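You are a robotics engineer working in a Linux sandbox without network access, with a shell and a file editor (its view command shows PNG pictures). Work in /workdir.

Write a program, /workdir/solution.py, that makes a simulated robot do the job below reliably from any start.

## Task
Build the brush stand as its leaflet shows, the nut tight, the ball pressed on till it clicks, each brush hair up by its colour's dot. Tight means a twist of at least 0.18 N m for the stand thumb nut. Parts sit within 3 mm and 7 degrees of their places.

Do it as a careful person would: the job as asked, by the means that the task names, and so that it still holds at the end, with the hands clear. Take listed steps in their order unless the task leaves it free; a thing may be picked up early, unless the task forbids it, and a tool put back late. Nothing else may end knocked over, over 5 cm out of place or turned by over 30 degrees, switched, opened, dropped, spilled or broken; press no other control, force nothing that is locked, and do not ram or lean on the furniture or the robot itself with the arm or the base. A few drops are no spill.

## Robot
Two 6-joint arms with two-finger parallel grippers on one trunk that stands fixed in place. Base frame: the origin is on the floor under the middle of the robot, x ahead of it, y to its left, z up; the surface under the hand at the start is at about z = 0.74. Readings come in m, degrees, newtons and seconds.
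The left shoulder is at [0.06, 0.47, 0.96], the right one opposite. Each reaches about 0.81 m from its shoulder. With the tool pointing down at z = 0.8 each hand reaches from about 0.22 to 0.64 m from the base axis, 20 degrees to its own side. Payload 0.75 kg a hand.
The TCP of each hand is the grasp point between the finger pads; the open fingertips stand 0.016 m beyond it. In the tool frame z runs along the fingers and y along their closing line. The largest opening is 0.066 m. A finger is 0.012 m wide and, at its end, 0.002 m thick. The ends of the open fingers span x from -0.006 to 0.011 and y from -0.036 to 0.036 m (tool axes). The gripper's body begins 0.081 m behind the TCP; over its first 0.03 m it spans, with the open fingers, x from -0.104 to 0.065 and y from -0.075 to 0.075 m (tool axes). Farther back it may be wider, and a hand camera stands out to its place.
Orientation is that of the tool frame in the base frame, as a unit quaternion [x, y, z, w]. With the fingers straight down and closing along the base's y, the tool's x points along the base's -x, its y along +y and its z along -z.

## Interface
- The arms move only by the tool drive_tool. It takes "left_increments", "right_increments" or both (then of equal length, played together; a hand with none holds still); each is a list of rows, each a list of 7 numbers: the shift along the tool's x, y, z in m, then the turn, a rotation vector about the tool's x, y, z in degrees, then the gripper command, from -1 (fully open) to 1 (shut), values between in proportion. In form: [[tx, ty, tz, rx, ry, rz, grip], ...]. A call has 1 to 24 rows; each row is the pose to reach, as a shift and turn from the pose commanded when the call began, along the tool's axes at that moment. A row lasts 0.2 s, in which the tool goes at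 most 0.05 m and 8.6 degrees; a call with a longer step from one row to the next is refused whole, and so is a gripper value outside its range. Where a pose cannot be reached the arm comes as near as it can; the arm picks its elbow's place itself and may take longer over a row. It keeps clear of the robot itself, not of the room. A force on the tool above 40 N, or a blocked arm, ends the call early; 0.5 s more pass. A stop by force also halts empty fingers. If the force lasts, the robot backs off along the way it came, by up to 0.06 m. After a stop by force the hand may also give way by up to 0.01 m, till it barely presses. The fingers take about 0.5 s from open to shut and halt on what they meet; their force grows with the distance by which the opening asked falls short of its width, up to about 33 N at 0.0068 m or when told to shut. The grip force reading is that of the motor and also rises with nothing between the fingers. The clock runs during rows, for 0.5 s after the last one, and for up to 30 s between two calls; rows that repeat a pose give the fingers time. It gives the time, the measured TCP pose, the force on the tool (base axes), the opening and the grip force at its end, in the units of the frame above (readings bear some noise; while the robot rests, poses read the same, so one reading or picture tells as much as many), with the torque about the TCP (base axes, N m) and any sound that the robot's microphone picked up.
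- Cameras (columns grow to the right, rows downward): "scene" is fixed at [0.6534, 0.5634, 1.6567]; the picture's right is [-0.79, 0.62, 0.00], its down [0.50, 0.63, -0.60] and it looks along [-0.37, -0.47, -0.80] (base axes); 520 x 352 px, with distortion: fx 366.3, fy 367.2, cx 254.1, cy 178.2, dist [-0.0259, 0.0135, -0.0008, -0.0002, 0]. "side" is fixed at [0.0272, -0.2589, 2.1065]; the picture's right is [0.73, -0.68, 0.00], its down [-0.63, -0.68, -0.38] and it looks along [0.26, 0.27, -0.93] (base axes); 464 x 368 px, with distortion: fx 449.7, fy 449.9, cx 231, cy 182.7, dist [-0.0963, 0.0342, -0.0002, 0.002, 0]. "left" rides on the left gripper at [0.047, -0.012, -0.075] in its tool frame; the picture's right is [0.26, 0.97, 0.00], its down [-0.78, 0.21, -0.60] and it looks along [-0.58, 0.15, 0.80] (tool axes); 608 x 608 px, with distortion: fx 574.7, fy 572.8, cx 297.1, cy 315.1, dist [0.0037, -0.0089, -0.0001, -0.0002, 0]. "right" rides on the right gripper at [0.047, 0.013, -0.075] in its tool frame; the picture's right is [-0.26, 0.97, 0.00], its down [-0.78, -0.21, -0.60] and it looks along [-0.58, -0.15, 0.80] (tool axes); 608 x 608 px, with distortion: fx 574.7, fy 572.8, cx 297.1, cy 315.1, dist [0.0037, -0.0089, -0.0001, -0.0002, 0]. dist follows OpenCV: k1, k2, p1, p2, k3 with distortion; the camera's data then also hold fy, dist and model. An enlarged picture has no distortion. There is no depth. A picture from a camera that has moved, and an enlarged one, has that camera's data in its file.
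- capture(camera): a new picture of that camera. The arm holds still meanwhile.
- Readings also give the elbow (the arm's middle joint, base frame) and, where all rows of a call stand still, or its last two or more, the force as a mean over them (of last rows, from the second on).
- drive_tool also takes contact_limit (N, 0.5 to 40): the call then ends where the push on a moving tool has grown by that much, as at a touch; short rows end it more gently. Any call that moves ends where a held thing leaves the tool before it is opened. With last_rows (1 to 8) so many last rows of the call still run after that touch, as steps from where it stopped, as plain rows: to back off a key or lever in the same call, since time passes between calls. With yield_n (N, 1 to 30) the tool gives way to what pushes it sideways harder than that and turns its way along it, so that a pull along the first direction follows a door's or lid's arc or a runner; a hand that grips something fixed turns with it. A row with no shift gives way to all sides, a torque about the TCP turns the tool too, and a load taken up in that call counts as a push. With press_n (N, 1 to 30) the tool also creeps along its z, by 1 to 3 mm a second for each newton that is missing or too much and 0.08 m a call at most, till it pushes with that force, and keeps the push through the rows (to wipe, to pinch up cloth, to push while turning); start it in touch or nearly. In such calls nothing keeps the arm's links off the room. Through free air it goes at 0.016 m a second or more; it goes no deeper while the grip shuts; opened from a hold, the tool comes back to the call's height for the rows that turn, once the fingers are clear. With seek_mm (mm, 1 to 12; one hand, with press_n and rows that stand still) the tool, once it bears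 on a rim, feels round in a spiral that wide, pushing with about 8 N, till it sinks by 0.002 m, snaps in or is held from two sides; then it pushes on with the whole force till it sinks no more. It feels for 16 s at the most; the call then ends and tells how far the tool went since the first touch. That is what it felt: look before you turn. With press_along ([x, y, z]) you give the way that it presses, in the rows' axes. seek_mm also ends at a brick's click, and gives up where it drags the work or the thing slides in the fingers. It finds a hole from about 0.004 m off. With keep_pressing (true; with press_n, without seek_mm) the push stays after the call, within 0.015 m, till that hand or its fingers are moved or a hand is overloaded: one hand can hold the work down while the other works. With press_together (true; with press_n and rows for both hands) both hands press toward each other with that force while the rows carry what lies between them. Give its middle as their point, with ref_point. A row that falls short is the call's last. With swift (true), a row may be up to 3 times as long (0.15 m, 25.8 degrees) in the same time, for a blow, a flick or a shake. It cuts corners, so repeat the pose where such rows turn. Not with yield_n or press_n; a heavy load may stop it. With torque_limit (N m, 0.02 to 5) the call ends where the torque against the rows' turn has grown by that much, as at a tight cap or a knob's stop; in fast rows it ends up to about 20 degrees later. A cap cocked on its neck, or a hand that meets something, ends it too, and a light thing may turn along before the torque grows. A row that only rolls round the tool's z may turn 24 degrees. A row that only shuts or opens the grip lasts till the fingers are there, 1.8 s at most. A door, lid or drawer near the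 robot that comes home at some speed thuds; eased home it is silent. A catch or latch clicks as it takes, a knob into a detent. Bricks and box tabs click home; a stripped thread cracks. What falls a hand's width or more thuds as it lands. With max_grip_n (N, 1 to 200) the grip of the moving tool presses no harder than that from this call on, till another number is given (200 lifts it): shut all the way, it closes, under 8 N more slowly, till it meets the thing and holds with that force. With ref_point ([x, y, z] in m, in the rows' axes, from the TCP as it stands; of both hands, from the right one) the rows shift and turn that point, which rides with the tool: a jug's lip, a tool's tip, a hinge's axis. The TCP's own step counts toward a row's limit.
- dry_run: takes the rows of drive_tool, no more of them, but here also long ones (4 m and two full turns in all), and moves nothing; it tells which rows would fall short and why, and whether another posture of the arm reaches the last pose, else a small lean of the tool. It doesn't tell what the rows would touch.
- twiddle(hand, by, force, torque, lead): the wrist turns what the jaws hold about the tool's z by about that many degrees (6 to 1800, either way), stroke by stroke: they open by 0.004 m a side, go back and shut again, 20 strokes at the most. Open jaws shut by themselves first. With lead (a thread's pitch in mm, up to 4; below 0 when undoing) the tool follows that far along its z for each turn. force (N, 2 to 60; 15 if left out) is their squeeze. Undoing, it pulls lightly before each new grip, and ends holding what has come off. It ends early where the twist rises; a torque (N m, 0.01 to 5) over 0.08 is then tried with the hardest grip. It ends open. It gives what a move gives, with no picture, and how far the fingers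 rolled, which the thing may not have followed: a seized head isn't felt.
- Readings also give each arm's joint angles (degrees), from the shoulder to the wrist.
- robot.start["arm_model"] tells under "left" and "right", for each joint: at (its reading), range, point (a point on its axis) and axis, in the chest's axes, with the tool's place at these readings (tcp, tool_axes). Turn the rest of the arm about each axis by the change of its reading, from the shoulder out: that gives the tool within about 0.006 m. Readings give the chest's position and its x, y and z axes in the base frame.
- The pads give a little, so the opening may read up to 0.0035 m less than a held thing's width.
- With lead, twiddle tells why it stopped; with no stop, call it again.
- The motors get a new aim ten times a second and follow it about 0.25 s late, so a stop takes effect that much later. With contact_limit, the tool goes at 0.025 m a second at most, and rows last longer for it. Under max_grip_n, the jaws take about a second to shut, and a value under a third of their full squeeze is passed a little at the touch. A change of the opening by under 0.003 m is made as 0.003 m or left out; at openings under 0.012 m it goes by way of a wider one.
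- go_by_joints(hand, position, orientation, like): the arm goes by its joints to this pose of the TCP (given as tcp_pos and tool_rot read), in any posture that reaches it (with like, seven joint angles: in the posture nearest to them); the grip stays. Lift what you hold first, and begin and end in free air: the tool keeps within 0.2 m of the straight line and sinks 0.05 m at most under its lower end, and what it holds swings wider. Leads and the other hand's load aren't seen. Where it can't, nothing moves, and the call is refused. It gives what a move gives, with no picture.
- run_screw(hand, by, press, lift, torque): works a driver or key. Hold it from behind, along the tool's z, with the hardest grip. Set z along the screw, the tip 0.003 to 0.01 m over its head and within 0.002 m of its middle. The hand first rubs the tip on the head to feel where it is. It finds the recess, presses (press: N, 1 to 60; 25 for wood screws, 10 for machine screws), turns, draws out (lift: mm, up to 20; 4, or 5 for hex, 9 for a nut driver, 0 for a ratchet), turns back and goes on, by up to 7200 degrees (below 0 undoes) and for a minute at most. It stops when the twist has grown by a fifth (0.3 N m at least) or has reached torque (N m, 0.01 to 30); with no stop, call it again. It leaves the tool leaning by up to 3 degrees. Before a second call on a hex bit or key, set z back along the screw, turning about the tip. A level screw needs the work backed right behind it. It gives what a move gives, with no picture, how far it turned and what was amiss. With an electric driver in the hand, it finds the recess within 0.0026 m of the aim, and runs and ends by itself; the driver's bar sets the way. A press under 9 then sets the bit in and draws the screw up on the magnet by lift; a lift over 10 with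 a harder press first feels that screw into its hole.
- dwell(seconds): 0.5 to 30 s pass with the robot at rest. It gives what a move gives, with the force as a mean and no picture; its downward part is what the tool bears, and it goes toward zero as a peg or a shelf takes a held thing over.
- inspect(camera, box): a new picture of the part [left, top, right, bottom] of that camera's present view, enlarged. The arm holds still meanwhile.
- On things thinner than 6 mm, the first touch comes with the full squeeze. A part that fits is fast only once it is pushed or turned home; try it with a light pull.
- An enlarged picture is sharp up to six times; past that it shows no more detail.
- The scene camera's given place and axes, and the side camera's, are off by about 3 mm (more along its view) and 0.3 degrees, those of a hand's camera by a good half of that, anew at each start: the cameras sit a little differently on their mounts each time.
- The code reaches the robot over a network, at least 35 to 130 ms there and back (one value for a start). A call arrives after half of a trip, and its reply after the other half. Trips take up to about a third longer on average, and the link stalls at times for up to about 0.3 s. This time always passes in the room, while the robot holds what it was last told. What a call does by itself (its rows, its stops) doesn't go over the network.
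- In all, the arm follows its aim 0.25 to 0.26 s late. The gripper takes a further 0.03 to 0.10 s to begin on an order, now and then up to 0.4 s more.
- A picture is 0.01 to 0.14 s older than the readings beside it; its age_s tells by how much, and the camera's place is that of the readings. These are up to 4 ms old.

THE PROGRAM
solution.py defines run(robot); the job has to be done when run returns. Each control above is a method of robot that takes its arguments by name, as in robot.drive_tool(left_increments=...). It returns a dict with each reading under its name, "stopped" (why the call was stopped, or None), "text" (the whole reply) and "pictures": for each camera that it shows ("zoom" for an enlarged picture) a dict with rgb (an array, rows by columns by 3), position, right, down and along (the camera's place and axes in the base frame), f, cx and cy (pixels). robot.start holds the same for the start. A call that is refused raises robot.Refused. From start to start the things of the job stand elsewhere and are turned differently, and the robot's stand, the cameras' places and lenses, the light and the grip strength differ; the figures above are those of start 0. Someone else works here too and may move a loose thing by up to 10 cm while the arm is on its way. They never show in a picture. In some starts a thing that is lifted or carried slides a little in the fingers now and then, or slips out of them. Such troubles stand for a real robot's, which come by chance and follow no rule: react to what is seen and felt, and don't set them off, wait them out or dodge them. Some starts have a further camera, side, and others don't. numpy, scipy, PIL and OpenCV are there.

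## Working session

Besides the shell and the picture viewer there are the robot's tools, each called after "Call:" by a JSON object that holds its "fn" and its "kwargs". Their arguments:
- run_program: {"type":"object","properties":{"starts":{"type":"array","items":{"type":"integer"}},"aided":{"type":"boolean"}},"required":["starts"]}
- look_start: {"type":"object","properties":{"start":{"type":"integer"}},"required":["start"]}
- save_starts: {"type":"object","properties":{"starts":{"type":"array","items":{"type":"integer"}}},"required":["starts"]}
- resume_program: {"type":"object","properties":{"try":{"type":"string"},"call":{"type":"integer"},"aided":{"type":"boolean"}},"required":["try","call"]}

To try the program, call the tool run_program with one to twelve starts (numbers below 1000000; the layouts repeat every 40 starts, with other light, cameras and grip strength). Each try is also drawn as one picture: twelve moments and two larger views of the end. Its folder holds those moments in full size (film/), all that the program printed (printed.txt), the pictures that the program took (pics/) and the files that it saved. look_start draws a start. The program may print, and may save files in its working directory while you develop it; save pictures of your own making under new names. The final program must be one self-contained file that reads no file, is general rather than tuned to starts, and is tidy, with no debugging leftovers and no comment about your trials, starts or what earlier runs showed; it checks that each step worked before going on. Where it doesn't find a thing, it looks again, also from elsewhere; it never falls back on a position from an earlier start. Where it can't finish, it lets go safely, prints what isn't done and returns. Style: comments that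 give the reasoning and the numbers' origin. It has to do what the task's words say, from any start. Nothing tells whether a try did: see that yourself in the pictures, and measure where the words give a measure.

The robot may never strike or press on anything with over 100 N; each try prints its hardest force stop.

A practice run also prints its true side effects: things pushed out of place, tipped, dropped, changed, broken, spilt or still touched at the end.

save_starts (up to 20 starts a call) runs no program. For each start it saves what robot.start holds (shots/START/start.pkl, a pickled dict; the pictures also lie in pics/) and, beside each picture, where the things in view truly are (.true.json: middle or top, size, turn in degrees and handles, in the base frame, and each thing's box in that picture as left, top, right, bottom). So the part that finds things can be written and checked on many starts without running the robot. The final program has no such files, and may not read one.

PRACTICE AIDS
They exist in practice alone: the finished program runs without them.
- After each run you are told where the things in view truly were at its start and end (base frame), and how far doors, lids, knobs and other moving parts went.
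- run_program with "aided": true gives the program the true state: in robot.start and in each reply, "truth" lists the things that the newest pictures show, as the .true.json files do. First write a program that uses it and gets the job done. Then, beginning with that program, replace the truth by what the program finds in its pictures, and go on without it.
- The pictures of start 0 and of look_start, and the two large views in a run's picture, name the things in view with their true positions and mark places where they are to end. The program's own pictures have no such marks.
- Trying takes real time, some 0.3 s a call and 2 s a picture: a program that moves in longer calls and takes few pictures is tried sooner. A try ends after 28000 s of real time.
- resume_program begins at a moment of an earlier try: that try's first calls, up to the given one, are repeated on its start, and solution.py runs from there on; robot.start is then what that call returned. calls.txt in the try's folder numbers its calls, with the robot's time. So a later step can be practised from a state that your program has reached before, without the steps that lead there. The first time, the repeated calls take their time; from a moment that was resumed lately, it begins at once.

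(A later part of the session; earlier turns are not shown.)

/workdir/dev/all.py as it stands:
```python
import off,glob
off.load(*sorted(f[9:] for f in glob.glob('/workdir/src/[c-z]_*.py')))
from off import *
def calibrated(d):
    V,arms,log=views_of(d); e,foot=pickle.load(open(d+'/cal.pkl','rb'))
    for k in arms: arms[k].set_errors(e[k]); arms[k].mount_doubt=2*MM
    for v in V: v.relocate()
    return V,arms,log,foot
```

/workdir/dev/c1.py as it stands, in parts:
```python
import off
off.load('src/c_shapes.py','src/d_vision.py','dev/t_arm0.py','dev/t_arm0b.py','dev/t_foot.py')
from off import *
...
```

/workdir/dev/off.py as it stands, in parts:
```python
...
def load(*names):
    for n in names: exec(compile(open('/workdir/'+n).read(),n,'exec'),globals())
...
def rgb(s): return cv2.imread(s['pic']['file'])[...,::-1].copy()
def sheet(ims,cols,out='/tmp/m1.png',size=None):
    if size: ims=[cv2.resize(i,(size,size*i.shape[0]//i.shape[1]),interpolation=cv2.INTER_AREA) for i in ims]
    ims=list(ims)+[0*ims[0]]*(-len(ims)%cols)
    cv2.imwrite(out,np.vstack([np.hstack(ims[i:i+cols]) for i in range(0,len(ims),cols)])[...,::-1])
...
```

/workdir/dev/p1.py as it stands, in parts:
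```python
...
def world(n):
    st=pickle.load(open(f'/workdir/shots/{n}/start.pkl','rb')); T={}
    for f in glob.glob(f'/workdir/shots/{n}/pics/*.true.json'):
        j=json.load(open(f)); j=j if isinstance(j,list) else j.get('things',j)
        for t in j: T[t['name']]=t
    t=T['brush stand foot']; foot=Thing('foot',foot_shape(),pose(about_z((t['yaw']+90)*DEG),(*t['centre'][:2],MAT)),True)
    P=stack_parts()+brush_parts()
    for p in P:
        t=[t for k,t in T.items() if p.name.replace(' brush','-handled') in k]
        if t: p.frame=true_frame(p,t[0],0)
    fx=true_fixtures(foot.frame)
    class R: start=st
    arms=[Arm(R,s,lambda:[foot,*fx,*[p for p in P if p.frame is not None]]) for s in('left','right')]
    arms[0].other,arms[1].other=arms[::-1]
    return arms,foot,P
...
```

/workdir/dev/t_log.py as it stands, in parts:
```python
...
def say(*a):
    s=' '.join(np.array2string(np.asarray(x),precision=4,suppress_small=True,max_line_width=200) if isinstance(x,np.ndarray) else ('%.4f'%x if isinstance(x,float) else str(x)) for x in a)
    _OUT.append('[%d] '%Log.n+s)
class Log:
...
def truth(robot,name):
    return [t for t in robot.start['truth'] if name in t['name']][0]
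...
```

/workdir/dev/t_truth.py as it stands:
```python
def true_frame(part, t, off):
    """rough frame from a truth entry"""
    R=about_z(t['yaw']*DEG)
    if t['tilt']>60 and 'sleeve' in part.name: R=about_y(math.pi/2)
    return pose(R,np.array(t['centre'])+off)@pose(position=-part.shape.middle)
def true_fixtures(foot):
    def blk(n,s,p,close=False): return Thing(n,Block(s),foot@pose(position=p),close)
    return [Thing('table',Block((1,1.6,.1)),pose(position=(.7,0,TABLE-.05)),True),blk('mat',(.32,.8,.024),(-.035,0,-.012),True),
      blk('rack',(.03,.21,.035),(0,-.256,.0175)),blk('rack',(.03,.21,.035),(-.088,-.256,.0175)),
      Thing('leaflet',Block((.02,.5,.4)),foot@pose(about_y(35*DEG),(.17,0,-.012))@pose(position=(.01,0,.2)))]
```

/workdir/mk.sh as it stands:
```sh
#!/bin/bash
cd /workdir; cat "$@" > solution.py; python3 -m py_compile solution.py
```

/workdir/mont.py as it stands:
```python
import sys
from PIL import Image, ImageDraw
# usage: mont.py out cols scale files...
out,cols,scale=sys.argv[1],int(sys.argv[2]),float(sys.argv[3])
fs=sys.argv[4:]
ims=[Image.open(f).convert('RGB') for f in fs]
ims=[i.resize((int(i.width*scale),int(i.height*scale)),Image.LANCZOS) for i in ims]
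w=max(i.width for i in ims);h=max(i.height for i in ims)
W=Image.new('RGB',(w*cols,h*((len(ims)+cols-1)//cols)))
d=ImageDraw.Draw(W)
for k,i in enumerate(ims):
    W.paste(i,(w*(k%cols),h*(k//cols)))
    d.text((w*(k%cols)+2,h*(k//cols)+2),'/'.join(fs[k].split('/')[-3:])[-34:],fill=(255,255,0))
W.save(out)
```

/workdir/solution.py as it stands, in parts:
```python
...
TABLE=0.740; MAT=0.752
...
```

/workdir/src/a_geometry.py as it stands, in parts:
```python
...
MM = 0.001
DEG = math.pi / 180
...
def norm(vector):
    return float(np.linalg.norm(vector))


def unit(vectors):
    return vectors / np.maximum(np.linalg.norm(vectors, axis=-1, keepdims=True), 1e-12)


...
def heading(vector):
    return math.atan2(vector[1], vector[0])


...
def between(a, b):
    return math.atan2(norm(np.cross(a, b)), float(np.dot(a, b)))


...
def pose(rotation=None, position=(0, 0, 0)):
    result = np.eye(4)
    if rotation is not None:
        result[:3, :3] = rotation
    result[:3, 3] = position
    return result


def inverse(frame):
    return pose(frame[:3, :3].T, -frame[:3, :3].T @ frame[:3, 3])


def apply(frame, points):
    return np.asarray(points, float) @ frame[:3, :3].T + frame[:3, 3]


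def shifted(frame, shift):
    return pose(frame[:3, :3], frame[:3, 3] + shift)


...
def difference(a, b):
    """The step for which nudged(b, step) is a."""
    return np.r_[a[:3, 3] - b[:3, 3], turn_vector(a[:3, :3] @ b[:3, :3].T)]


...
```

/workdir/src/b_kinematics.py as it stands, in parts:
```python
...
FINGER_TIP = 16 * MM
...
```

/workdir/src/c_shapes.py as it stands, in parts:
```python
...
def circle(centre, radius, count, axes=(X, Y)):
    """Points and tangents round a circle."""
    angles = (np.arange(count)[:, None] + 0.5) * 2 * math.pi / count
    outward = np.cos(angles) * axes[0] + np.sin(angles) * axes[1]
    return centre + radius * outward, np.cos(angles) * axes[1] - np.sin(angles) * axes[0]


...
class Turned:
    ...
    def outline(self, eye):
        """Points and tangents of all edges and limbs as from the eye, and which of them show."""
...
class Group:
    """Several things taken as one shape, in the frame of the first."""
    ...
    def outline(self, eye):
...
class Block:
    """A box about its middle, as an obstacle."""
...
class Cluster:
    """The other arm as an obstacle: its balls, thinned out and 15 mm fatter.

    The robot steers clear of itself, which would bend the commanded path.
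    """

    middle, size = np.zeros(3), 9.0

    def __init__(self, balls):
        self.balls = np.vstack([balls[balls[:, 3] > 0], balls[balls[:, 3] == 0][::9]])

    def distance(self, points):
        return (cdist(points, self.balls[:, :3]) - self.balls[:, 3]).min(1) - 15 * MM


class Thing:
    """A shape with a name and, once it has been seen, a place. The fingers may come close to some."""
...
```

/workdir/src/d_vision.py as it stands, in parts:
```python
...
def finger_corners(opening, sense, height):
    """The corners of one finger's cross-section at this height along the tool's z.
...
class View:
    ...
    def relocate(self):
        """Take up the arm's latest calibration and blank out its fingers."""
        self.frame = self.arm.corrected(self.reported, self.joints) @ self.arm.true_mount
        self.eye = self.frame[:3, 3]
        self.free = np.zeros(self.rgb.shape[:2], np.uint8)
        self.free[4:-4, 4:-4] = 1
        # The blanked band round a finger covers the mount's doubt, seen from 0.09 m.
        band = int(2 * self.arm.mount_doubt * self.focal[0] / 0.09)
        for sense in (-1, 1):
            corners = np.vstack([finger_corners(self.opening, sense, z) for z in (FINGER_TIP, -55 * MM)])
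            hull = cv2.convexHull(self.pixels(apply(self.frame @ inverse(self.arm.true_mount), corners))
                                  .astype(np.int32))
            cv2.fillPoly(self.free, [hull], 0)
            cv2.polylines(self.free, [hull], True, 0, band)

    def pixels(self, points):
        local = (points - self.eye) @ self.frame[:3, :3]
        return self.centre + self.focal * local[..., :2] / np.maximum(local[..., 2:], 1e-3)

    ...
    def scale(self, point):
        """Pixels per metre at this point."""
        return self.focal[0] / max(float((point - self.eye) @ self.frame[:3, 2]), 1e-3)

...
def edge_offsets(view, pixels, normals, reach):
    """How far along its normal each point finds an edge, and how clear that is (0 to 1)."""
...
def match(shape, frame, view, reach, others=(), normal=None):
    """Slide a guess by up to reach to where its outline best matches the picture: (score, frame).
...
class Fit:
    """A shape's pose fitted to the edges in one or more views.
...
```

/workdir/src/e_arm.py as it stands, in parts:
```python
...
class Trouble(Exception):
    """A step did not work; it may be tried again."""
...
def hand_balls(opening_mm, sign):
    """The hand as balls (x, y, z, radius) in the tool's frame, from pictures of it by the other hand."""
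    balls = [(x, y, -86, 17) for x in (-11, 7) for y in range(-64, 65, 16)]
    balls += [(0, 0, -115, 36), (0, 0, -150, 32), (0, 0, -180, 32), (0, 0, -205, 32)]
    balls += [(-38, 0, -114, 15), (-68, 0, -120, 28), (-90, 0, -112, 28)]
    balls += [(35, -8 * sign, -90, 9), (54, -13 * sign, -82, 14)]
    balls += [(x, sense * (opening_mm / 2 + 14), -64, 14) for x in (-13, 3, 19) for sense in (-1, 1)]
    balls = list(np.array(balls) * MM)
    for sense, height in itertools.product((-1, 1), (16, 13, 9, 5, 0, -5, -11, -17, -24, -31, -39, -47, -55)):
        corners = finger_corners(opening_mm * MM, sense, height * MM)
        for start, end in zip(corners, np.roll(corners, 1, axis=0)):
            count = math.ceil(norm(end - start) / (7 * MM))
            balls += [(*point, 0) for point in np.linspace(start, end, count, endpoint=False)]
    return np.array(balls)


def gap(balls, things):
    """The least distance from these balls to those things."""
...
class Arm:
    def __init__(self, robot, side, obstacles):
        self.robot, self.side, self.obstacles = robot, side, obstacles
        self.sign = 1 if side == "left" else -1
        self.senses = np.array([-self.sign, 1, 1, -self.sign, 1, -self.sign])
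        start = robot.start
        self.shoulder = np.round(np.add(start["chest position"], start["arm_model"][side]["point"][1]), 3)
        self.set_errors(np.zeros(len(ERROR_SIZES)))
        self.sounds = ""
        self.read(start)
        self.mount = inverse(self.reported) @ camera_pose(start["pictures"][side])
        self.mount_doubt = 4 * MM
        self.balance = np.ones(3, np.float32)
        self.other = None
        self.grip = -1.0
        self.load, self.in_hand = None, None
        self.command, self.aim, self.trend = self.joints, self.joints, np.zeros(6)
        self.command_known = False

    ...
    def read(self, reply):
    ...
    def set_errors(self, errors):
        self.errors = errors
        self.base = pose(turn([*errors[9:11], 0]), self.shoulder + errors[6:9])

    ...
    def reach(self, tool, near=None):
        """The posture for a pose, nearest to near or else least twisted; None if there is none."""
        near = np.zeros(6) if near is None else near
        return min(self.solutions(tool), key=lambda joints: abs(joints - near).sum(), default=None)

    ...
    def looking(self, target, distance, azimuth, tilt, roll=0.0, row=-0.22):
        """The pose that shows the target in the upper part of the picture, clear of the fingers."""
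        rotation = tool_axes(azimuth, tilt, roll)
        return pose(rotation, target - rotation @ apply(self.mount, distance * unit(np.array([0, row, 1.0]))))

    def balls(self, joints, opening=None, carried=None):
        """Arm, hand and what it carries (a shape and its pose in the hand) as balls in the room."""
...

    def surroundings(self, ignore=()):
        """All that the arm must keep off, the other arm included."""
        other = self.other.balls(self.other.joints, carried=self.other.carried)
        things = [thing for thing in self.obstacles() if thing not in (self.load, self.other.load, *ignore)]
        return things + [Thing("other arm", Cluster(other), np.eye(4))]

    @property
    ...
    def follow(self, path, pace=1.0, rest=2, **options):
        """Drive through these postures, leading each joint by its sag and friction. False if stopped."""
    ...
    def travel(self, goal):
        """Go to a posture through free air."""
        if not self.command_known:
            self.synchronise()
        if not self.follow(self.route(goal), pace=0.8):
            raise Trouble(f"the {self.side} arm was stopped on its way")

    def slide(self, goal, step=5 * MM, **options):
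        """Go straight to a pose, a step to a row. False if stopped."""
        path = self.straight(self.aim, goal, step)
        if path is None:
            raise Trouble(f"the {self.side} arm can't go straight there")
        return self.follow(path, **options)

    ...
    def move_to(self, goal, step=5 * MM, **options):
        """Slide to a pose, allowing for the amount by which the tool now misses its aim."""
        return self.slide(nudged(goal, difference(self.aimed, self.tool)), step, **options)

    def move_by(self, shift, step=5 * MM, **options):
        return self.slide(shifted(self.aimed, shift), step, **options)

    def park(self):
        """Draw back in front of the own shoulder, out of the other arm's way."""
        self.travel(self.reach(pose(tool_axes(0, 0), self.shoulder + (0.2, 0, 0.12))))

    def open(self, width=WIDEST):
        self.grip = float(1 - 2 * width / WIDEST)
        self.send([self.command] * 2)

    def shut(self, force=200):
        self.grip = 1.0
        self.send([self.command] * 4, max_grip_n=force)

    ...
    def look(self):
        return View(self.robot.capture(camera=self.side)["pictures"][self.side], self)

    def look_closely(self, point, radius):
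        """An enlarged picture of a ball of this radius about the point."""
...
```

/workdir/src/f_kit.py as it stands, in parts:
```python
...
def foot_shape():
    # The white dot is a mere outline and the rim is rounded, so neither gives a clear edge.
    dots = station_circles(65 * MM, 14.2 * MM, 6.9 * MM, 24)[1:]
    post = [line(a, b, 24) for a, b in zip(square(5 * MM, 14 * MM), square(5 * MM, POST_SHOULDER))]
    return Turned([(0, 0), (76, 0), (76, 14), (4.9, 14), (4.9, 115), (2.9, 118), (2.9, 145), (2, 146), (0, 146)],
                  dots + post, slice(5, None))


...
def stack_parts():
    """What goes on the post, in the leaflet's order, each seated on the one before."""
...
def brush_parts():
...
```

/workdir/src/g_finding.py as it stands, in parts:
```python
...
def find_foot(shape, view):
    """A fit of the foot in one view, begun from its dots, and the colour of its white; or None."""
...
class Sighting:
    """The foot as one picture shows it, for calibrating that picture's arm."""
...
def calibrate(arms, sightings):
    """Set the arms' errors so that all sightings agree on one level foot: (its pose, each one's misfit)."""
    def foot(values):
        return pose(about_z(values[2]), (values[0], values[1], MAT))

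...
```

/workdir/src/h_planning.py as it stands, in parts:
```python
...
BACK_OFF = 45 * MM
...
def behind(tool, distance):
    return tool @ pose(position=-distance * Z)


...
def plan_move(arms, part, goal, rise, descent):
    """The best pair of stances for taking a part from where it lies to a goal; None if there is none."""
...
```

```bash
cd /workdir && python - <<'E'
s=open('src/d_vision.py').read()
old=s[s.index("        # The blanked band round a finger"):s.index("    def pixels(self, points):")]
s=s.replace(old,'''        self.blank_fingers(self.frame @ inverse(self.arm.true_mount), self.opening)

    def blank_fingers(self, tool, opening):
        band = int(2 * self.arm.mount_doubt * self.scale(tool[:3, 3])) + 1
        for sense in (-1, 1):
            corners = np.vstack([finger_corners(opening, sense, z) for z in (FINGER_TIP, -55 * MM)])
            hull = cv2.convexHull(self.pixels(apply(tool, corners)).astype(np.int32))
            cv2.fillPoly(self.free, [hull], 0)
            cv2.polylines(self.free, [hull], True, 0, min(band, 100))

''')
open('src/d_vision.py','w').write(s)
s=open('src/h_planning.py').read()
s+='''def vantage(arm, points, things, wish, distances=(0.17, 0.22, 0.28, 0.36)):
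    """A posture from which the camera sees these points past the things; None if there is none.

    wish gives the cost of a direction of view.
    """
    target, options = np.mean(points, axis=0), []
    for distance, azimuth, tilt in itertools.product(distances, range(-75, 76, 15), (-15, 0, 15, 30, 42)):
        tool = arm.looking(target, distance, heading(target - arm.shoulder) + azimuth * DEG, tilt * DEG)
        if (joints := arm.reach(tool)) is not None:
            eye = (tool @ arm.mount)[:3, 3]
            options.append((wish(unit(target - eye)) + 3 * distance + 0.05 * abs(joints - arm.joints).sum(), joints, eye))
    least, best = math.inf, None
    for cost, joints, eye in sorted(options, key=lambda option: option[0]):
        if cost < least:
            sights = [np.pad(np.linspace(point, eye, 60)[3:], ((0, 0), (0, 1))) for point in points]
            cost += 3 * np.mean([gap(sight, things) < 2 * MM for sight in sights])
            if cost < least and gap(arm.balls(joints), things) > 20 * MM:
                least, best = cost, joints
    return best


'''
open('src/h_planning.py','w').write(s)
s=open('src/e_arm.py').read()
s=s.replace('''    def surroundings(self, ignore=()):
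        """All that the arm must keep off, the other arm included."""
        other = self.other.balls(self.other.joints, carried=self.other.carried)
        things = [thing for thing in self.obstacles() if thing not in (self.load, self.other.load, *ignore)]
        return things + [Thing("other arm", Cluster(other), np.eye(4))]
''','''    def bulk(self, joints):
        return Thing(f"{self.side} arm", Cluster(self.balls(joints, carried=self.carried)), np.eye(4))

    def surroundings(self):
        """All that the arm must keep off, the other arm included."""
        return self.obstacles() + [self.other.bulk(self.other.joints)]
''')
open('src/e_arm.py','w').write(s)
s=open('src/c_shapes.py').read()
s=s.replace('''    """The other arm as an obstacle: its balls, thinned out and 15 mm fatter.

    The robot steers clear of itself, which would bend the commanded path.
    """
''','''    """An arm as an obstacle to the other: its balls, the mere points among them thinned out.

    They are made 15 mm fatter, for near itself the robot would steer off the commanded path.
    """
''').replace("np.vstack([balls[balls[:, 3] > 0], balls[balls[:, 3] == 0][::9]])","np.vstack([balls[balls[:, 3] > 0] + (0, 0, 0, 15 * MM), balls[balls[:, 3] == 0][::5] + (0, 0, 0, 5 * MM)])").replace(".min(1) - 15 * MM",".min(1)")
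open('src/c_shapes.py','w').write(s)
E
cat > src/i_job.py <<'E'
class Job:
    def __init__(self, robot):
        self.robot = robot
        self.foot = Thing("foot", foot_shape(), close=True)
        self.stack, self.brushes = stack_parts(), brush_parts()
        self.parts = self.stack + self.brushes
        self.fixtures = [Thing("all", Block((1.0, 1.6, 0.2)), pose(position=(0.65, 0, TABLE + 0.105)))]
        self.arms = left, right = [Arm(robot, side, self.obstacles) for side in ("left", "right")]
        left.other, right.other = right, left
        self.sightings = []

    def obstacles(self):
        loads = [arm.load for arm in self.arms]
        return [thing for thing in (self.foot, *self.fixtures, *self.parts)
                if thing.frame is not None and thing not in loads]

    def stand(self):
        return [self.foot] + [part for part in self.stack if part.fitted]

    def screens(self, but):
        """The parts that may hide something, other than these."""
        return [thing for thing in (self.foot, *self.parts) if thing.frame is not None and thing not in but]

    def sight_foot(self, arm):
        view = arm.look()
        if found := find_foot(self.foot.shape, view):
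            self.sightings.append(Sighting(view, *found))
        return view

    def survey(self):
        views = []
        for arm in self.arms:
            arm.park()
        for arm, ys in zip(self.arms, ((0.5, 0.3, 0.1), (-0.4, -0.22, -0.04))):
            for k, y in enumerate(ys):
                for x in (0.28, 0.55)[::(-1) ** k]:
                    target = np.array([x, y, MAT])
                    poses = (arm.looking(target, 0.42, heading(target - arm.shoulder), tilt * DEG)
                             for tilt in range(-15, 50, 10))
                    arm.travel(next(joints for joints in map(arm.reach, poses) if joints is not None))
                    views.append(self.sight_foot(arm))
            self.foot.frame, _ = calibrate(self.arms, self.sightings)
            self.circle_foot(arm)
            arm.park()
        self.foot.frame, misfits = calibrate(self.arms, self.sightings)
        say('misfits', misfits.round(1))
        for arm in self.arms:
            arm.mount_doubt = 1.5 * MM
        for view in views:
            view.relocate()
        return views

    def circle_foot(self, arm, count=8):
        """Look at the foot from postures as unlike each other as can be had."""
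        chance, things, options = np.random.default_rng(len(self.sightings)), arm.surroundings(), []
        target = apply(self.foot.frame, 40 * MM * Z)
        for distance, azimuth, tilt, roll in chance.uniform((0.22, -50, 0, -60), (0.42, 50, 50, 60), (600, 4)):
            azimuth = heading(target - arm.shoulder) + azimuth * DEG
            joints = arm.reach(arm.looking(target, distance, azimuth, tilt * DEG, roll * DEG, row=-0.1))
            if joints is not None and gap(arm.balls(joints), things) > 20 * MM:
                options.append((distance, joints))
        options = np.array([joints for _, joints in sorted(options, key=lambda option: option[0])[:60]])
        weights, chosen = (3, 3, 2, 1, 1, 1), [arm.joints]
        for _ in range(count):
            chosen.append(options[cdist(options * weights, np.multiply(chosen, weights)).min(1).argmax()])
        for joints in sorted(chosen[1:], key=lambda joints: joints[3]):
            arm.travel(joints)
            self.sight_foot(arm)

    def measure(self, part, views, reach):
        others = self.screens([part])
        guess = match(part.shape, part.frame, views[-1], reach, others, normal=Z)[1]
        fit = Fit(part.shape, guess, views, [3 * MM, 3 * MM, 1 * MM, 2 * DEG, 2 * DEG, 8 * DEG], others, reach=8)
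        say('  measure', part.name, fit.support, fit.count, difference(fit.frame, part.frame) * 1e3)
        show(views[-1], part.shape, fit.frame, 'measure %.2f' % fit.support, others)
        return fit

    def pick(self, part, start, rise):
        arm = start.arm
        part.frame = start.frame
        arm.open(start.opening + 10 * MM)
        arm.travel(start.behind)
        views = [arm.look()]
        part.frame = self.measure(part, views, 8 * MM).frame
        arm.open(start.opening)
        arm.slide(behind(part.frame @ start.hold, 14 * MM), 7 * MM)
        views.append(arm.look())
        part.frame = self.measure(part, views, 2 * MM).frame
        say('  miss at 14', difference(arm.tool, behind(part.frame @ start.hold, 14 * MM)) * 1e3)
        arm.move_to(part.frame @ start.hold)
        say('  miss at grip', difference(arm.tool, part.frame @ start.hold) * 1e3)
        arm.shut()
        say('  shut', arm.opening, arm.reply[arm.side + '_finger_force'], difference(arm.tool, part.frame @ start.hold) * 1e3)
        arm.load, arm.in_hand = part, inverse(arm.tool) @ part.frame
        arm.move_by(rise * Z, 7 * MM)
        self.watch(arm, False)

    def watch(self, arm, observed=True):
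        """Measure how the load sits in the hand."""
        part = arm.load
        part.frame = arm.tool @ arm.in_hand
        views = [arm.look()]
        if observed:
            views.append(arm.other.look_closely(part.middle - 10 * MM * Z, max(45 * MM, part.shape.size + 10 * MM)))
            views[-1].blank_fingers(arm.tool, arm.opening)
            stand = self.stand()
            for view in views:
                fit = Fit(Group(stand), self.foot.frame, [view], [1 * MM] * 3 + [1e-4] * 3, self.screens(stand), reach=8)
                say('    stand', fit.support, fit.count, difference(fit.frame, self.foot.frame)[:3] * 1e3)
        others = self.screens([part])
        for n in range(len(views)):
            fit = Fit(part.shape, part.frame, views[:n + 1], [1 * MM, 0.5 * MM, 1 * MM, 1 * DEG, 3 * DEG, 2 * DEG], others,
                      axes=arm.tool[:3, :3], reach=10)
            say('  in hand', n, fit.support, fit.count, difference(inverse(arm.tool) @ fit.frame, arm.in_hand) * 1e3, arm.opening)
        for view in views:
            show(view, part.shape, fit.frame, 'hand %.2f' % fit.support, others)
        part.frame = fit.frame
        arm.in_hand = inverse(arm.tool) @ fit.frame

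    def bring(self, part, clear_height, rise=30 * MM):
        goal = self.foot.frame @ part.seat
        lift = MAT + clear_height + 3 * MM - goal[2, 3]
        start, end = plan_move(self.arms, part, goal, rise, lift + 15 * MM)
        arm = start.arm
        say(part.name, arm.side, round(between(start.hold[:3, 2], -Z) / DEG), (start.joints / DEG).round(), (end.joints / DEG).round())
        bulks = [arm.bulk(joints) for joints in (start.joints, start.behind, end.joints, end.above, end.behind)]
        points = apply(goal, [(0, 0, lift + 5 * MM)])
        arm.other.travel(vantage(arm.other, points, arm.other.surroundings() + bulks, lambda sight: abs(sight[2])))
        self.pick(part, start, rise)
        # Turn the goal to suit the grip at this end.
        goal = goal @ end.hold @ inverse(start.hold)
        hover = shifted(goal, lift * Z)
        arm.travel(end.above)
        run_up = 12 * MM * Z + 3 * MM * np.cross(Z, unit(goal[:3, 3] - arm.shoulder))
        aim = hover @ inverse(arm.in_hand)
        for attempt in range(5):
            arm.slide(shifted(aim, run_up), rest=0)
            arm.slide(aim)
            if attempt in (0, 1):
                self.watch(arm)
            part.frame = arm.tool @ arm.in_hand
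            miss = difference(hover, part.frame)
            say('  hover miss', miss * 1e3)
            if attempt and norm(miss[:2]) < 0.3 * MM and norm(miss[3:]) < 0.6 * DEG:
                break
            aim = hover @ inverse(part.frame) @ aim
        return arm, end, goal

    def lower(self, arm, goal):
        part = arm.load
        lag0 = difference(arm.tool, arm.aimed)[2]
        for stage in (8, 20, 8, 8, 8, 16, 24, 24, 24, 24, 24):
            left = (arm.tool @ arm.in_hand)[2, 3] - goal[2, 3]
            arm.move_by(-min(stage * MM, left + 3 * MM) * Z, 4 * MM)
            lag = difference(arm.tool, arm.aimed)[2] - lag0
            say('  lower', difference(arm.tool @ arm.in_hand, goal) * 1e3, 'lag', lag * 1e3, arm.force)
            if lag > 6 * MM or left + 3 * MM < stage * MM:
                break

    def let_go(self, arm, end):
        part = arm.load
        part.frame = arm.tool @ arm.in_hand
        arm.open(end.opening)
        arm.load = None
        arm.slide(behind(arm.aimed, BACK_OFF), 8 * MM)

    def thread(self, part):
        arm, end, goal = self.bring(part, ROD_TOP)
        self.lower(arm, goal)
        self.let_go(arm, end)
        part.frame = goal
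        part.frame = self.measure(part, [arm.look()], 2 * MM).frame
        part.fitted = part.close = True


E
cat > dev/t_dbg.py <<'E'
_N=[0]
def show(v,shape,fr,text='',others=()):
    im=v.rgb.copy()
    for c in cv2.findContours(v.free,1,1)[0]: cv2.polylines(im,[c],True,(0,160,255),1)
    if shape is not None:
        P,px,n=v.outline(shape,fr,others)
        if len(px):
            o,c=edge_offsets(v,px,n,2)
            for u,oo,cc in zip(px,o,c): cv2.circle(im,(int(u[0]*16),int(u[1]*16)),28,(0,255,0) if cc>0 and abs(oo)<1 else (255,0,255),-1,cv2.LINE_AA,4)
    text='%d %s'%(Log.n,text)
    cv2.putText(im,text,(8,30),0,1,(0,0,0),5);cv2.putText(im,text,(8,30),0,1,(255,255,0),2)
    _N[0]+=1; cv2.imwrite('dbg_%03d.jpg'%_N[0],cv2.resize(im,(608,608))[...,::-1])
def checkpoint(job,name):
    st=dict(n=Log.n,foot=job.foot.frame,fix=[(t.name,t.shape.half*2,t.frame,t.close) for t in job.fixtures],parts=[(p.frame,p.fitted,p.close) for p in job.parts],
        arms=[dict({k:getattr(a,k) for k in('errors','mount','mount_doubt','balance','grip','in_hand','command','aim','trend','command_known')},load=a.load and job.parts.index(a.load)) for a in job.arms],
        start={k:v for k,v in job.robot.start.items() if k in('chest position','arm_model','pictures')})
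    pickle.dump(st,open('ck_%s.pkl'%name.replace(' ','_'),'wb')); say('CHECKPOINT',name)
def restore(robot,path):
    st=pickle.load(open(path,'rb')); now=robot.start; robot.start=dict(now,**st['start']); job=Job(robot)
    job.foot.frame=st['foot']; job.fixtures=[Thing(n,Block(s),f,c) for n,s,f,c in st['fix']]
    for p,s in zip(job.parts,st['parts']): p.frame,p.fitted,p.close=s
    for a,s in zip(job.arms,st['arms']):
        a.__dict__.update(s); a.set_errors(a.errors); a.load=None if s['load'] is None else job.parts[s['load']]
    return job
def by_truth(job):
    robot=job.robot; views=job.survey()
    off=job.foot.frame[:3,3]-truth(robot,'foot')['centre']; off[2]=0; say('off',off)
    job.fixtures=true_fixtures(job.foot.frame)
    T={t['name']:t for l in robot.log for t in l[2].get('truth') or ()}
    for p in job.parts:
        t=[t for k,t in T.items() if p.name.replace(' brush','-handled') in k]
        if t: p.frame=true_frame(p,t[0],off)
        else: say('no truth',p.name)
    return views
E
cat > dev/t4.py <<'E'
def main(robot):
    job=Job(robot); by_truth(job); checkpoint(job,'survey')
    for p in job.stack[:1]:
        job.thread(p)
E
./mk.sh src/[a-i]_*.py dev/t_log.py dev/t_truth.py dev/t_dbg.py dev/t4.py; grep -A40 "## short" s2.txt | awk '{print $1,$4,$5,$6,$10,$11}' | tr '\n' ';'; echo;  grep -A40 "## long" s2.txt | awk '{print $1,$4,$5,$6,$10,$11}' | tr '\n' ';'
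```

```text
##     ;0 [0.62, 0.163, 0.752] 92.0 90;1 [0.427, -0.163, 0.759] -91.0 0;2 [0.494, 0.26, 0.759] 7.0 0;3 [0.466, 0.244, 0.759] -91.0 0;4 [0.258, 0.078, 0.751] 87.0 90;5 [0.623, -0.146, 0.759] 137.0 0;6 [0.52, 0.432, 0.759] 14.0 0;7 [0.608, -0.179, 0.759] 154.0 0;8 [0.589, 0.123, 0.759] 11.0 0;9 [0.27, 0.231, 0.751] -91.0 90;10 [0.549, 0.324, 0.759] -60.0 0;11 [0.607, 0.167, 0.751] -88.0 90;12 [0.608, -0.01, 0.747] -21.0 0;13 [0.457, 0.299, 0.759] 91.0 0;14 [0.531, -0.058, 0.759] 27.0 0;15 [0.656, 0.182, 0.751] -87.0 90;16 [0.472, 0.375, 0.759] -7.0 0;17 [0.467, 0.307, 0.759] -138.0 0;18 [0.456, -0.004, 0.759] -86.0 0;19 [0.254, 0.129, 0.751] -91.0 90;20 [0.559, 0.181, 0.759] 139.0 0;21 [0.499, -0.054, 0.759] 41.0 0;22 [0.607, 0.16, 0.747] 7.0 0;23 [0.585, -0.071, 0.759] -82.0 0;24 [0.607, 0.276, 0.747] 151.0 0;25 [0.556, 0.396, 0.759] -153.0 0;26 [0.623, -0.102, 0.759] 170.0 0;27 [0.499, -0.047, 0.759] 148.0 0;28 [0.598, -0.033, 0.759] 129.0 0;29 [0.49, -0.014, 0.759] -77.0 0;30 [0.265, 0.308, 0.747] -122.0 0;31 [0.313, 0.25, 0.752] -31.0 35;32 [0.659, 0.191, 0.747] -77.0 0;33 [0.571, -0.063, 0.759] -166.0 0;34 [0.554, 0.028, 0.759] 173.0 0;35 [0.528, 0.249, 0.759] -63.0 0;36 [0.509, -0.153, 0.759] -97.0 0;37 [0.548, 0.318, 0.759] -175.0 0;38 [0.58, 0.172, 0.759] -119.0 0;39 [0.564, -0.076, 0.759] -179.0 0;
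##     ;0 [0.587, 0.251, 0.769] -87.0 0;1 [0.593, 0.123, 0.769] -153.0 0;2 [0.246, 0.091, 0.751] 88.0 90;3 [0.621, 0.242, 0.751] 89.0 90;4 [0.576, -0.055, 0.769] -59.0 0;5 [0.636, 0.217, 0.769] 34.0 0;6 [0.641, 0.266, 0.769] -103.0 0;7 [0.674, -0.115, 0.752] 93.0 90;8 [0.573, 0.042, 0.769] -82.0 0;9 [0.494, 0.264, 0.769] 125.0 0;10 [0.663, 0.083, 0.751] -87.0 90;11 [0.371, -0.068, 0.769] 0.0 0;12 [0.591, 0.029, 0.769] -91.0 0;13 [0.366, 0.122, 0.769] -12.0 0;14 [0.639, 0.161, 0.769] -134.0 0;15 [0.568, 0.281, 0.769] -116.0 0;16 [0.282, 0.033, 0.769] -53.0 0;17 [0.522, 0.281, 0.769] -111.0 0;18 [0.584, 0.157, 0.769] -61.0 0;19 [0.617, 0.026, 0.751] -88.0 90;20 [0.61, 0.127, 0.769] 38.0 0;21 [0.199, 0.376, 0.751] -93.0 90;22 [0.563, -0.158, 0.769] -68.0 0;23 [0.607, 0.231, 0.769] -100.0 0;24 [0.448, 0.388, 0.769] -123.0 0;25 [0.582, -0.06, 0.769] 31.0 0;26 [0.57, 0.08, 0.769] 84.0 0;27 [0.555, 0.055, 0.757] -54.0 0;28 [0.289, 0.387, 0.751] -92.0 90;29 [0.409, 0.459, 0.769] -129.0 0;30 [0.607, 0.165, 0.757] -88.0 0;31 [0.673, 0.068, 0.751] 86.0 90;32 [0.3, 0.391, 0.751] -91.0 90;33 [0.328, -0.115, 0.769] -101.0 0;34 [0.543, 0.34, 0.769] -127.0 0;35 [0.262, 0.225, 0.751] 89.0 90;36 [0.513, 0.144, 0.769] 105.0 0;37 [0.286, 0.111, 0.769] 93.0 0;38 [0.244, 0.069, 0.751] 97.0 90;39 [0.586, -0.022, 0.769] -96.0 0;
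```

Call:
{"fn": "run_program", "kwargs": {"starts": [3], "aided": true}}

```text
start 3: the program ran to its end; ended at 175 s after 98 calls; force stops 0; side effects: none; picture: runs/015_start3/film.png
truly, at the start (base frame, m): brush stand foot middle [0.465, 0.01, 0.825], turned -90.0 degrees; drip dish middle [0.36, 0.185, 0.76], turned -90.0 degrees; short sleeve middle [0.466, 0.244, 0.759], turned -91.0 degrees; socket disc middle [0.317, 0.39, 0.763], turned 142.0 degrees; long sleeve middle [0.621, 0.242, 0.751], turned 89.0 degrees; guide disc middle [0.537, 0.332, 0.761], turned -93.0 degrees; fibre washer middle [0.325, 0.055, 0.761], turned -90.0 degrees; red-handled brush middle [0.467, -0.219, 0.847], turned -90.0 degrees; orange-handled brush middle [0.377, -0.275, 0.847], turned -90.0 degrees; yellow-handled brush middle [0.465, -0.329, 0.847], turned -90.0 degrees; green-handled brush middle [0.377, -0.163, 0.847], turned -90.0 degrees; blue-handled brush middle [0.377, -0.327, 0.847], turned -90.0 degrees; purple-handled brush middle [0.467, -0.163, 0.847], turned -90.0 degrees; black-handled brush middle [0.377, -0.219, 0.847], turned -90.0 degrees; white-handled brush middle [0.465, -0.273, 0.847], turned -90.0 degrees; stand thumb nut middle [0.325, -0.01, 0.759], turned -90.0 degrees
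truly, at the end (base frame, m): brush stand foot middle [0.465, 0.01, 0.825], turned -90.0 degrees; drip dish middle [0.465, 0.01, 0.774], turned 180.0 degrees; short sleeve middle [0.466, 0.244, 0.759], turned -91.0 degrees; socket disc middle [0.317, 0.39, 0.763], turned 142.0 degrees; long sleeve middle [0.621, 0.242, 0.751], turned 89.0 degrees; guide disc middle [0.537, 0.332, 0.761], turned -93.0 degrees; fibre washer middle [0.325, 0.055, 0.761], turned -90.0 degrees; red-handled brush middle [0.467, -0.219, 0.847], turned -90.0 degrees; orange-handled brush middle [0.377, -0.275, 0.847], turned -90.0 degrees; yellow-handled brush middle [0.465, -0.329, 0.847], turned -90.0 degrees; green-handled brush middle [0.377, -0.163, 0.847], turned -90.0 degrees; blue-handled brush middle [0.377, -0.327, 0.847], turned -90.0 degrees; purple-handled brush middle [0.467, -0.163, 0.847], turned -90.0 degrees; black-handled brush middle [0.377, -0.219, 0.847], turned -90.0 degrees; white-handled brush middle [0.465, -0.273, 0.847], turned -90.0 degrees; stand thumb nut middle [0.325, -0.01, 0.759], turned -90.0 degrees
```

```bash
cd /workdir && cat > last.sh <<'E'
#!/bin/bash
# newest run folders
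n=$(ls /workdir/runs | cut -d_ -f1 | sort -n | tail -1); ls -d /workdir/runs/${n}_*
E
chmod +x last.sh; d=$(./last.sh); cat $d/out.txt; python mont.py /tmp/m1.png 4 0.6 $d/dbg_*.jpg
```

```text
[63] misfits [3.1 0.8 1.  0.3 0.7 1.3 1.8 0.5 1.7 1.6 1.  2.3 1.  1.5 1.7 1.7 1.9 2.2 1.8 0.8 2.3]
[63] off [-0.0007  0.003   0.    ]
[63] no truth ball
[63] CHECKPOINT survey
[63] drip dish left 50 [-61.  30. 133. -67. -43.  21.] [-35.  54.  71. -65.  49. 106.]
[68]   measure drip dish 0.7090 276 [-0.7399 -1.4001 -0.0871 -1.3408  1.5723 20.5075]
[71]   measure drip dish 0.6567 476 [ 0.1474 -0.0775 -0.1267 -0.9897 -1.0533 -6.2768]
[71]   miss at 14 [-1.4278  0.2221  0.0055  4.1726  3.4561  2.8542]
[72]   miss at grip [ 1.0672 -0.4273  0.7024 -0.497   4.1876  0.6483]
[73]   shut 0.0238 32.7000 [ 0.8586 -0.2113 -0.0092  0.3801  2.3732  3.3824]
[75]   in hand 0 0.7296 119 [ -0.3491  -0.3923   0.302  -14.6883  -0.2815 -10.2163] 0.0238
[81]     stand 0.0000 0 [0. 0. 0.]
[81]     stand 0.5614 13 [-0.4472 -0.1304 -0.    ]
[81]   in hand 0 0.7372 119 [-0.1701 -0.0704  0.2753  1.6878 -0.1728  0.014 ] 0.0238
[81]   in hand 1 0.6671 358 [ 0.6682  0.2613 -1.1476 15.876   1.2172 10.6847] 0.0238
[81]   hover miss [ 0.8096 -3.2664  0.9597 -2.0168 -6.5241 16.3529]
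[85]     stand 0.0000 0 [0. 0. 0.]
[85]     stand 0.5839 13 [-0.484  -0.1653 -0.    ]
[85]   in hand 0 0.7534 120 [-0.9567 -0.515   1.1719 -9.6421 -1.1518 -7.3164] 0.0238
[85]   in hand 1 0.6558 355 [-0.1249 -0.0905 -0.1853  7.1408 -0.4011  6.6935] 0.0238
[85]   hover miss [-1.7201  0.2091 -1.2794 -2.1724  3.5841 12.1301]
[87]   hover miss [ 0.9269  0.1641 -0.2852  2.5693 -0.8408  0.472 ]
[89]   hover miss [-0.0174  0.5368  1.0214  0.9285 -4.3467 -4.0828]
[91]   hover miss [ 0.1244 -0.2196 -0.4302 -3.165   2.5457  6.7121]
[92]   lower [ -0.0639  -0.1698 127.8165   2.2984  -4.9534  -6.0131] lag 0.3846 [ 1.2 -1.3  4.5]
[93]   lower [  0.5168  -0.0663 105.8865   0.9426  -5.2806  -2.1517] lag -1.5506 [ 2.8 -1.2  2.8]
[94]   lower [  0.3061  -0.5977 102.0577  -1.5586  -6.9282  -3.1755] lag 2.6115 [-0.2  2.1  5.9]
[95]   lower [  0.6159  -0.8095 101.7778 -15.5626  -0.9652   3.5445] lag 10.2676 [ 0.4  4.4 12.5]
[98]   measure drip dish 0.0000 0 [-3.1493  2.0217  0.      0.      0.      0.    ]
```

View /tmp/m1.png

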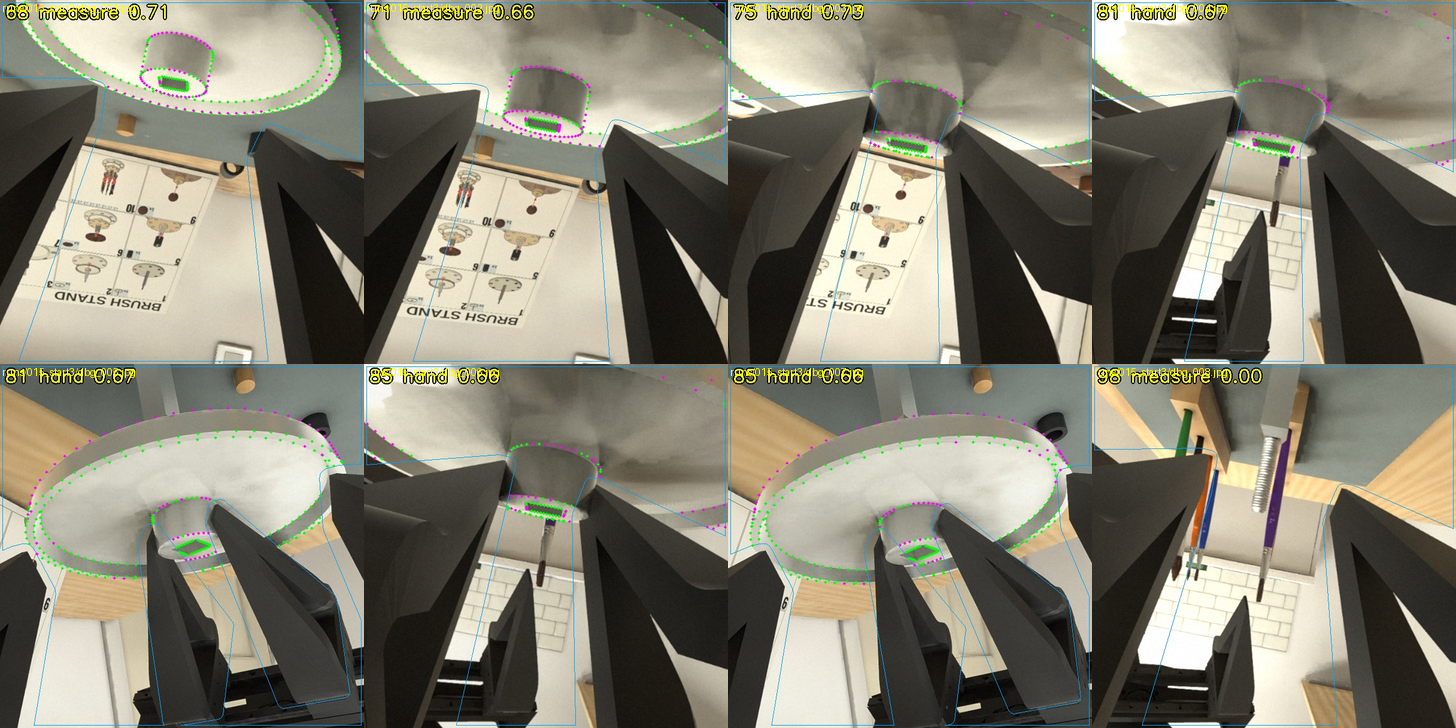

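```bash
cd /workdir && ls runs/015_start3/pics | tail -4; cd dev; python - <<'E'
from all import *
ims=[]
for d in ('../runs/014_start11','../runs/014_start13'):
    V,arms,log,foot=calibrated(d)
    ims+=[v.rgb[::-1,::-1] for v in V if v.shot['notes'].get('name')=='rod' and v.arm.side=='left']
sheet(ims,3,size=450)
E
cat ../runs/015_start3/calls.txt | tail -32
```

```text
106_zoom.json
106_zoom.png
122_left.json
122_left.png
67 121.8 s drive_tool
68 121.8 s capture
69 123.1 s drive_tool
70 125.2 s drive_tool
71 125.2 s capture
72 127.2 s drive_tool
73 128.8 s drive_tool
74 130.8 s drive_tool
75 130.9 s capture
76 148.3 s drive_tool
77 149.3 s drive_tool
78 150.1 s drive_tool
79 151.7 s drive_tool
80 151.8 s capture
81 151.9 s inspect
82 153.3 s drive_tool
83 154.9 s drive_tool
84 155.0 s capture
85 155.1 s inspect
86 156.5 s drive_tool
87 158.1 s drive_tool
88 159.4 s drive_tool
89 161.0 s drive_tool
90 162.2 s drive_tool
91 163.8 s drive_tool
92 165.4 s drive_tool
93 167.6 s drive_tool
94 169.2 s drive_tool
95 170.8 s drive_tool
96 172.8 s drive_tool
97 175.1 s drive_tool
98 175.2 s capture
```

View /tmp/m1.png

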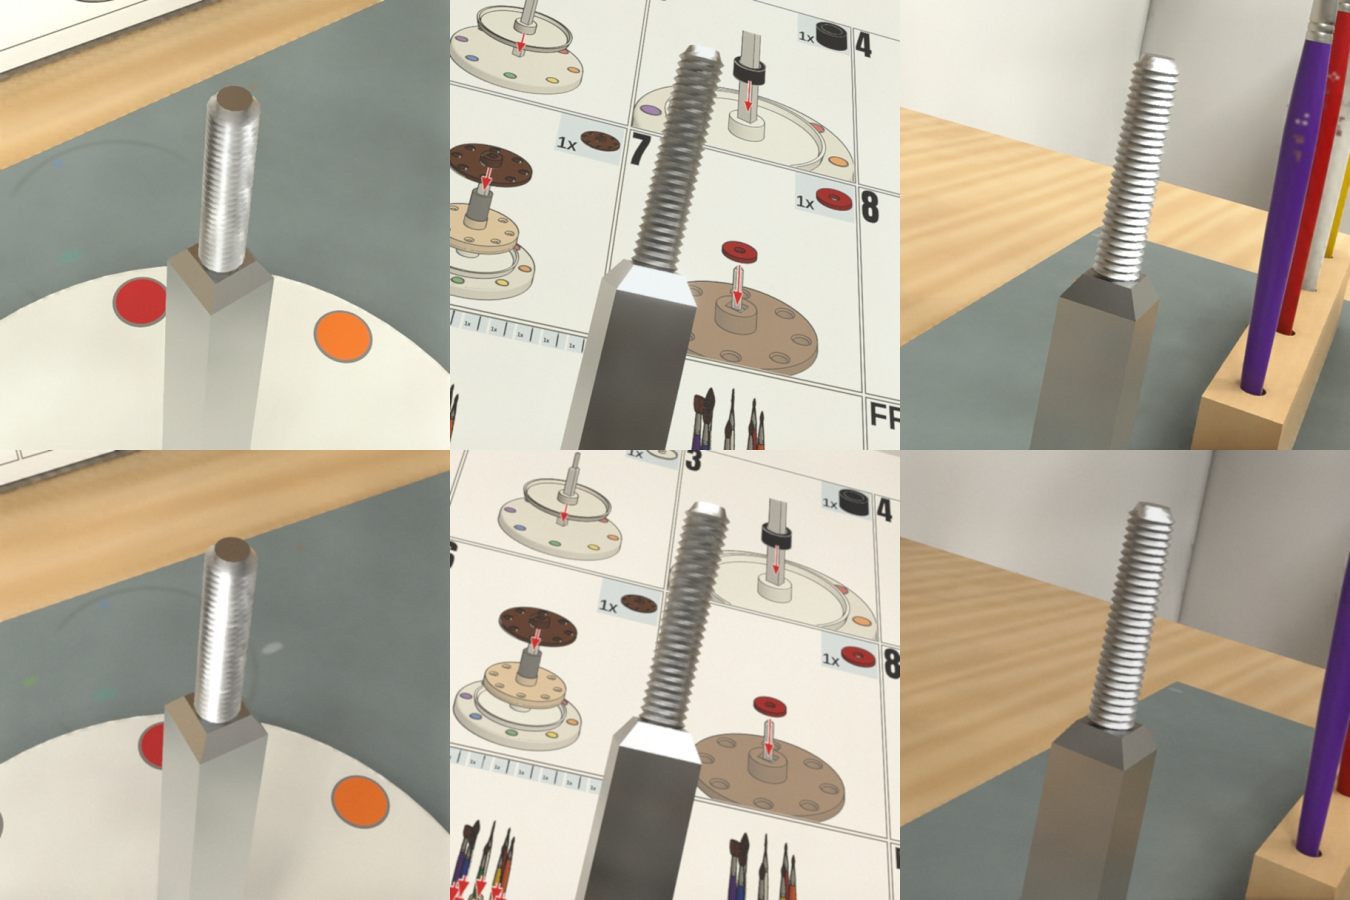

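```bash
cd /workdir && python - <<'E'
s=open('src/i_job.py').read()
old=s[s.index("    def lower(self"):s.index("    def let_go")]
s=s.replace(old,'''    def lower(self, arm, goal):
        free = difference(arm.tool, arm.aimed)[2]
        wiggles = 0
        for _ in range(40):
            left = (arm.tool @ arm.in_hand)[2, 3] - goal[2, 3]
            lag = difference(arm.tool, arm.aimed)[2] - free
            say('  lower', difference(arm.tool @ arm.in_hand, goal) * 1e3, 'lag', lag * 1e3, arm.force, wiggles)
            if left < 1.2 * MM and lag > 1.5 * MM or left < -1 * MM:
                return
            if lag > 3 * MM:
                wiggles += 1
                if wiggles > 6:
                    raise Trouble("stuck")
                arm.wiggle(min(wiggles, 3) * 0.8 * MM)
            else:
                wiggles = 0
                arm.move_by(-min(8 * MM, left + 3 * MM - lag) * Z, 4 * MM, rest=0)

''')
s=s.replace('''        part.frame = self.measure(part, [arm.look()], 2 * MM).frame
        part.fitted''','''        self.measure(part, [arm.look()], 2 * MM)
        part.fitted''')
open('src/i_job.py','w').write(s)
s=open('src/e_arm.py').read()
s=s.replace('''    def park(self):''','''    def wiggle(self, radius):
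        """Once round a small level circle, which frees the joints' friction and a part on a chamfer."""
        ring = [shifted(self.aimed, shift) for shift in circle(0 * Z, radius, 8)[0]]
        return self.follow([joints for goal in ring if (joints := self.reach(goal, self.aim)) is not None] + [self.aim])

    def park(self):''')
open('src/e_arm.py','w').write(s)
E
cat > dev/t4.py <<'E'
def main(robot):
    job=restore(robot,'/workdir/runs/015_start3/ck_survey.pkl')
    for p in job.stack[:6]:
        job.thread(p); checkpoint(job,p.name)
E
cat > mkd.sh <<'E'
#!/bin/bash
cd /workdir; ./mk.sh src/[a-y]_*.py dev/t_log.py dev/t_truth.py dev/t_dbg.py "$@"
E
chmod +x mkd.sh; sed -i 's/precision=4/precision=2/; s/%.4f/%.4g/' dev/t_log.py; ./mkd.sh dev/t4.py
```

```text
(no output)
```

Call:
{"fn": "resume_program", "kwargs": {"try": "015_start3", "call": 63, "aided": true}}

```text
start 3: the program crashed; ended at 481 s after 248 calls; force stops 0; side effects: stand guide is still touched; stand washer is still touched; picture: runs/016_start3/film.png
truly, at the start (base frame, m): brush stand foot middle [0.465, 0.01, 0.825], turned -90.0 degrees; drip dish middle [0.36, 0.185, 0.76], turned -90.0 degrees; short sleeve middle [0.466, 0.244, 0.759], turned -91.0 degrees; socket disc middle [0.317, 0.39, 0.763], turned 142.0 degrees; long sleeve middle [0.621, 0.242, 0.751], turned 89.0 degrees; guide disc middle [0.537, 0.332, 0.761], turned -93.0 degrees; fibre washer middle [0.325, 0.055, 0.761], turned -90.0 degrees; red-handled brush middle [0.467, -0.219, 0.847], turned -90.0 degrees; orange-handled brush middle [0.377, -0.275, 0.847], turned -90.0 degrees; yellow-handled brush middle [0.465, -0.329, 0.847], turned -90.0 degrees; green-handled brush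 middle [0.377, -0.163, 0.847], turned -90.0 degrees; blue-handled brush middle [0.377, -0.327, 0.847], turned -90.0 degrees; purple-handled brush middle [0.467, -0.163, 0.847], turned -90.0 degrees; black-handled brush middle [0.377, -0.219, 0.847], turned -90.0 degrees; white-handled brush middle [0.465, -0.273, 0.847], turned -90.0 degrees; stand thumb nut middle [0.325, -0.01, 0.759], turned -90.0 degrees
truly, at the end (base frame, m): brush stand foot middle [0.465, 0.01, 0.825], turned -90.0 degrees; drip dish middle [0.465, 0.009, 0.774], turned 180.0 degrees; short sleeve middle [0.466, 0.009, 0.789], turned -60.0 degrees; socket disc middle [0.466, 0.01, 0.807], turned -90.0 degrees; long sleeve middle [0.466, 0.01, 0.836], turned -46.0 degrees; guide disc middle [0.465, 0.01, 0.862], turned -89.0 degrees; fibre washer middle [0.466, 0.009, 0.876], turned -120.0 degrees; red-handled brush middle [0.467, -0.219, 0.847], turned -90.0 degrees; orange-handled brush middle [0.377, -0.275, 0.847], turned -90.0 degrees; yellow-handled brush middle [0.465, -0.329, 0.847], turned -90.0 degrees; green-handled brush middle [0.377, -0.163, 0.847], turned -90.0 degrees; blue-handled brush middle [0.377, -0.327, 0.847], turned -90.0 degrees; purple-handled brush middle [0.467, -0.163, 0.847], turned -90.0 degrees; black-handled brush middle [0.377, -0.219, 0.847], turned -90.0 degrees; white-handled brush middle [0.465, -0.273, 0.847], turned -90.0 degrees; stand thumb nut middle [0.325, -0.01, 0.759], turned -90.0 degrees
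Traceback (most recent call last):
  File "solution.py", line 1408, in run
    try: main(robot)
         ~~~~^^^^^^^
  File "solution.py", line 1457, in main
    job.thread(p); checkpoint(job,p.name)
    ~~~~~~~~~~^^^
  File "solution.py", line 1374, in thread
    self.lower(arm, goal)
    ~~~~~~~~~~^^^^^^^^^^^
  File "solution.py", line 1359, in lower
    raise Trouble("stuck")
<run_path>.Trouble: stuck
```

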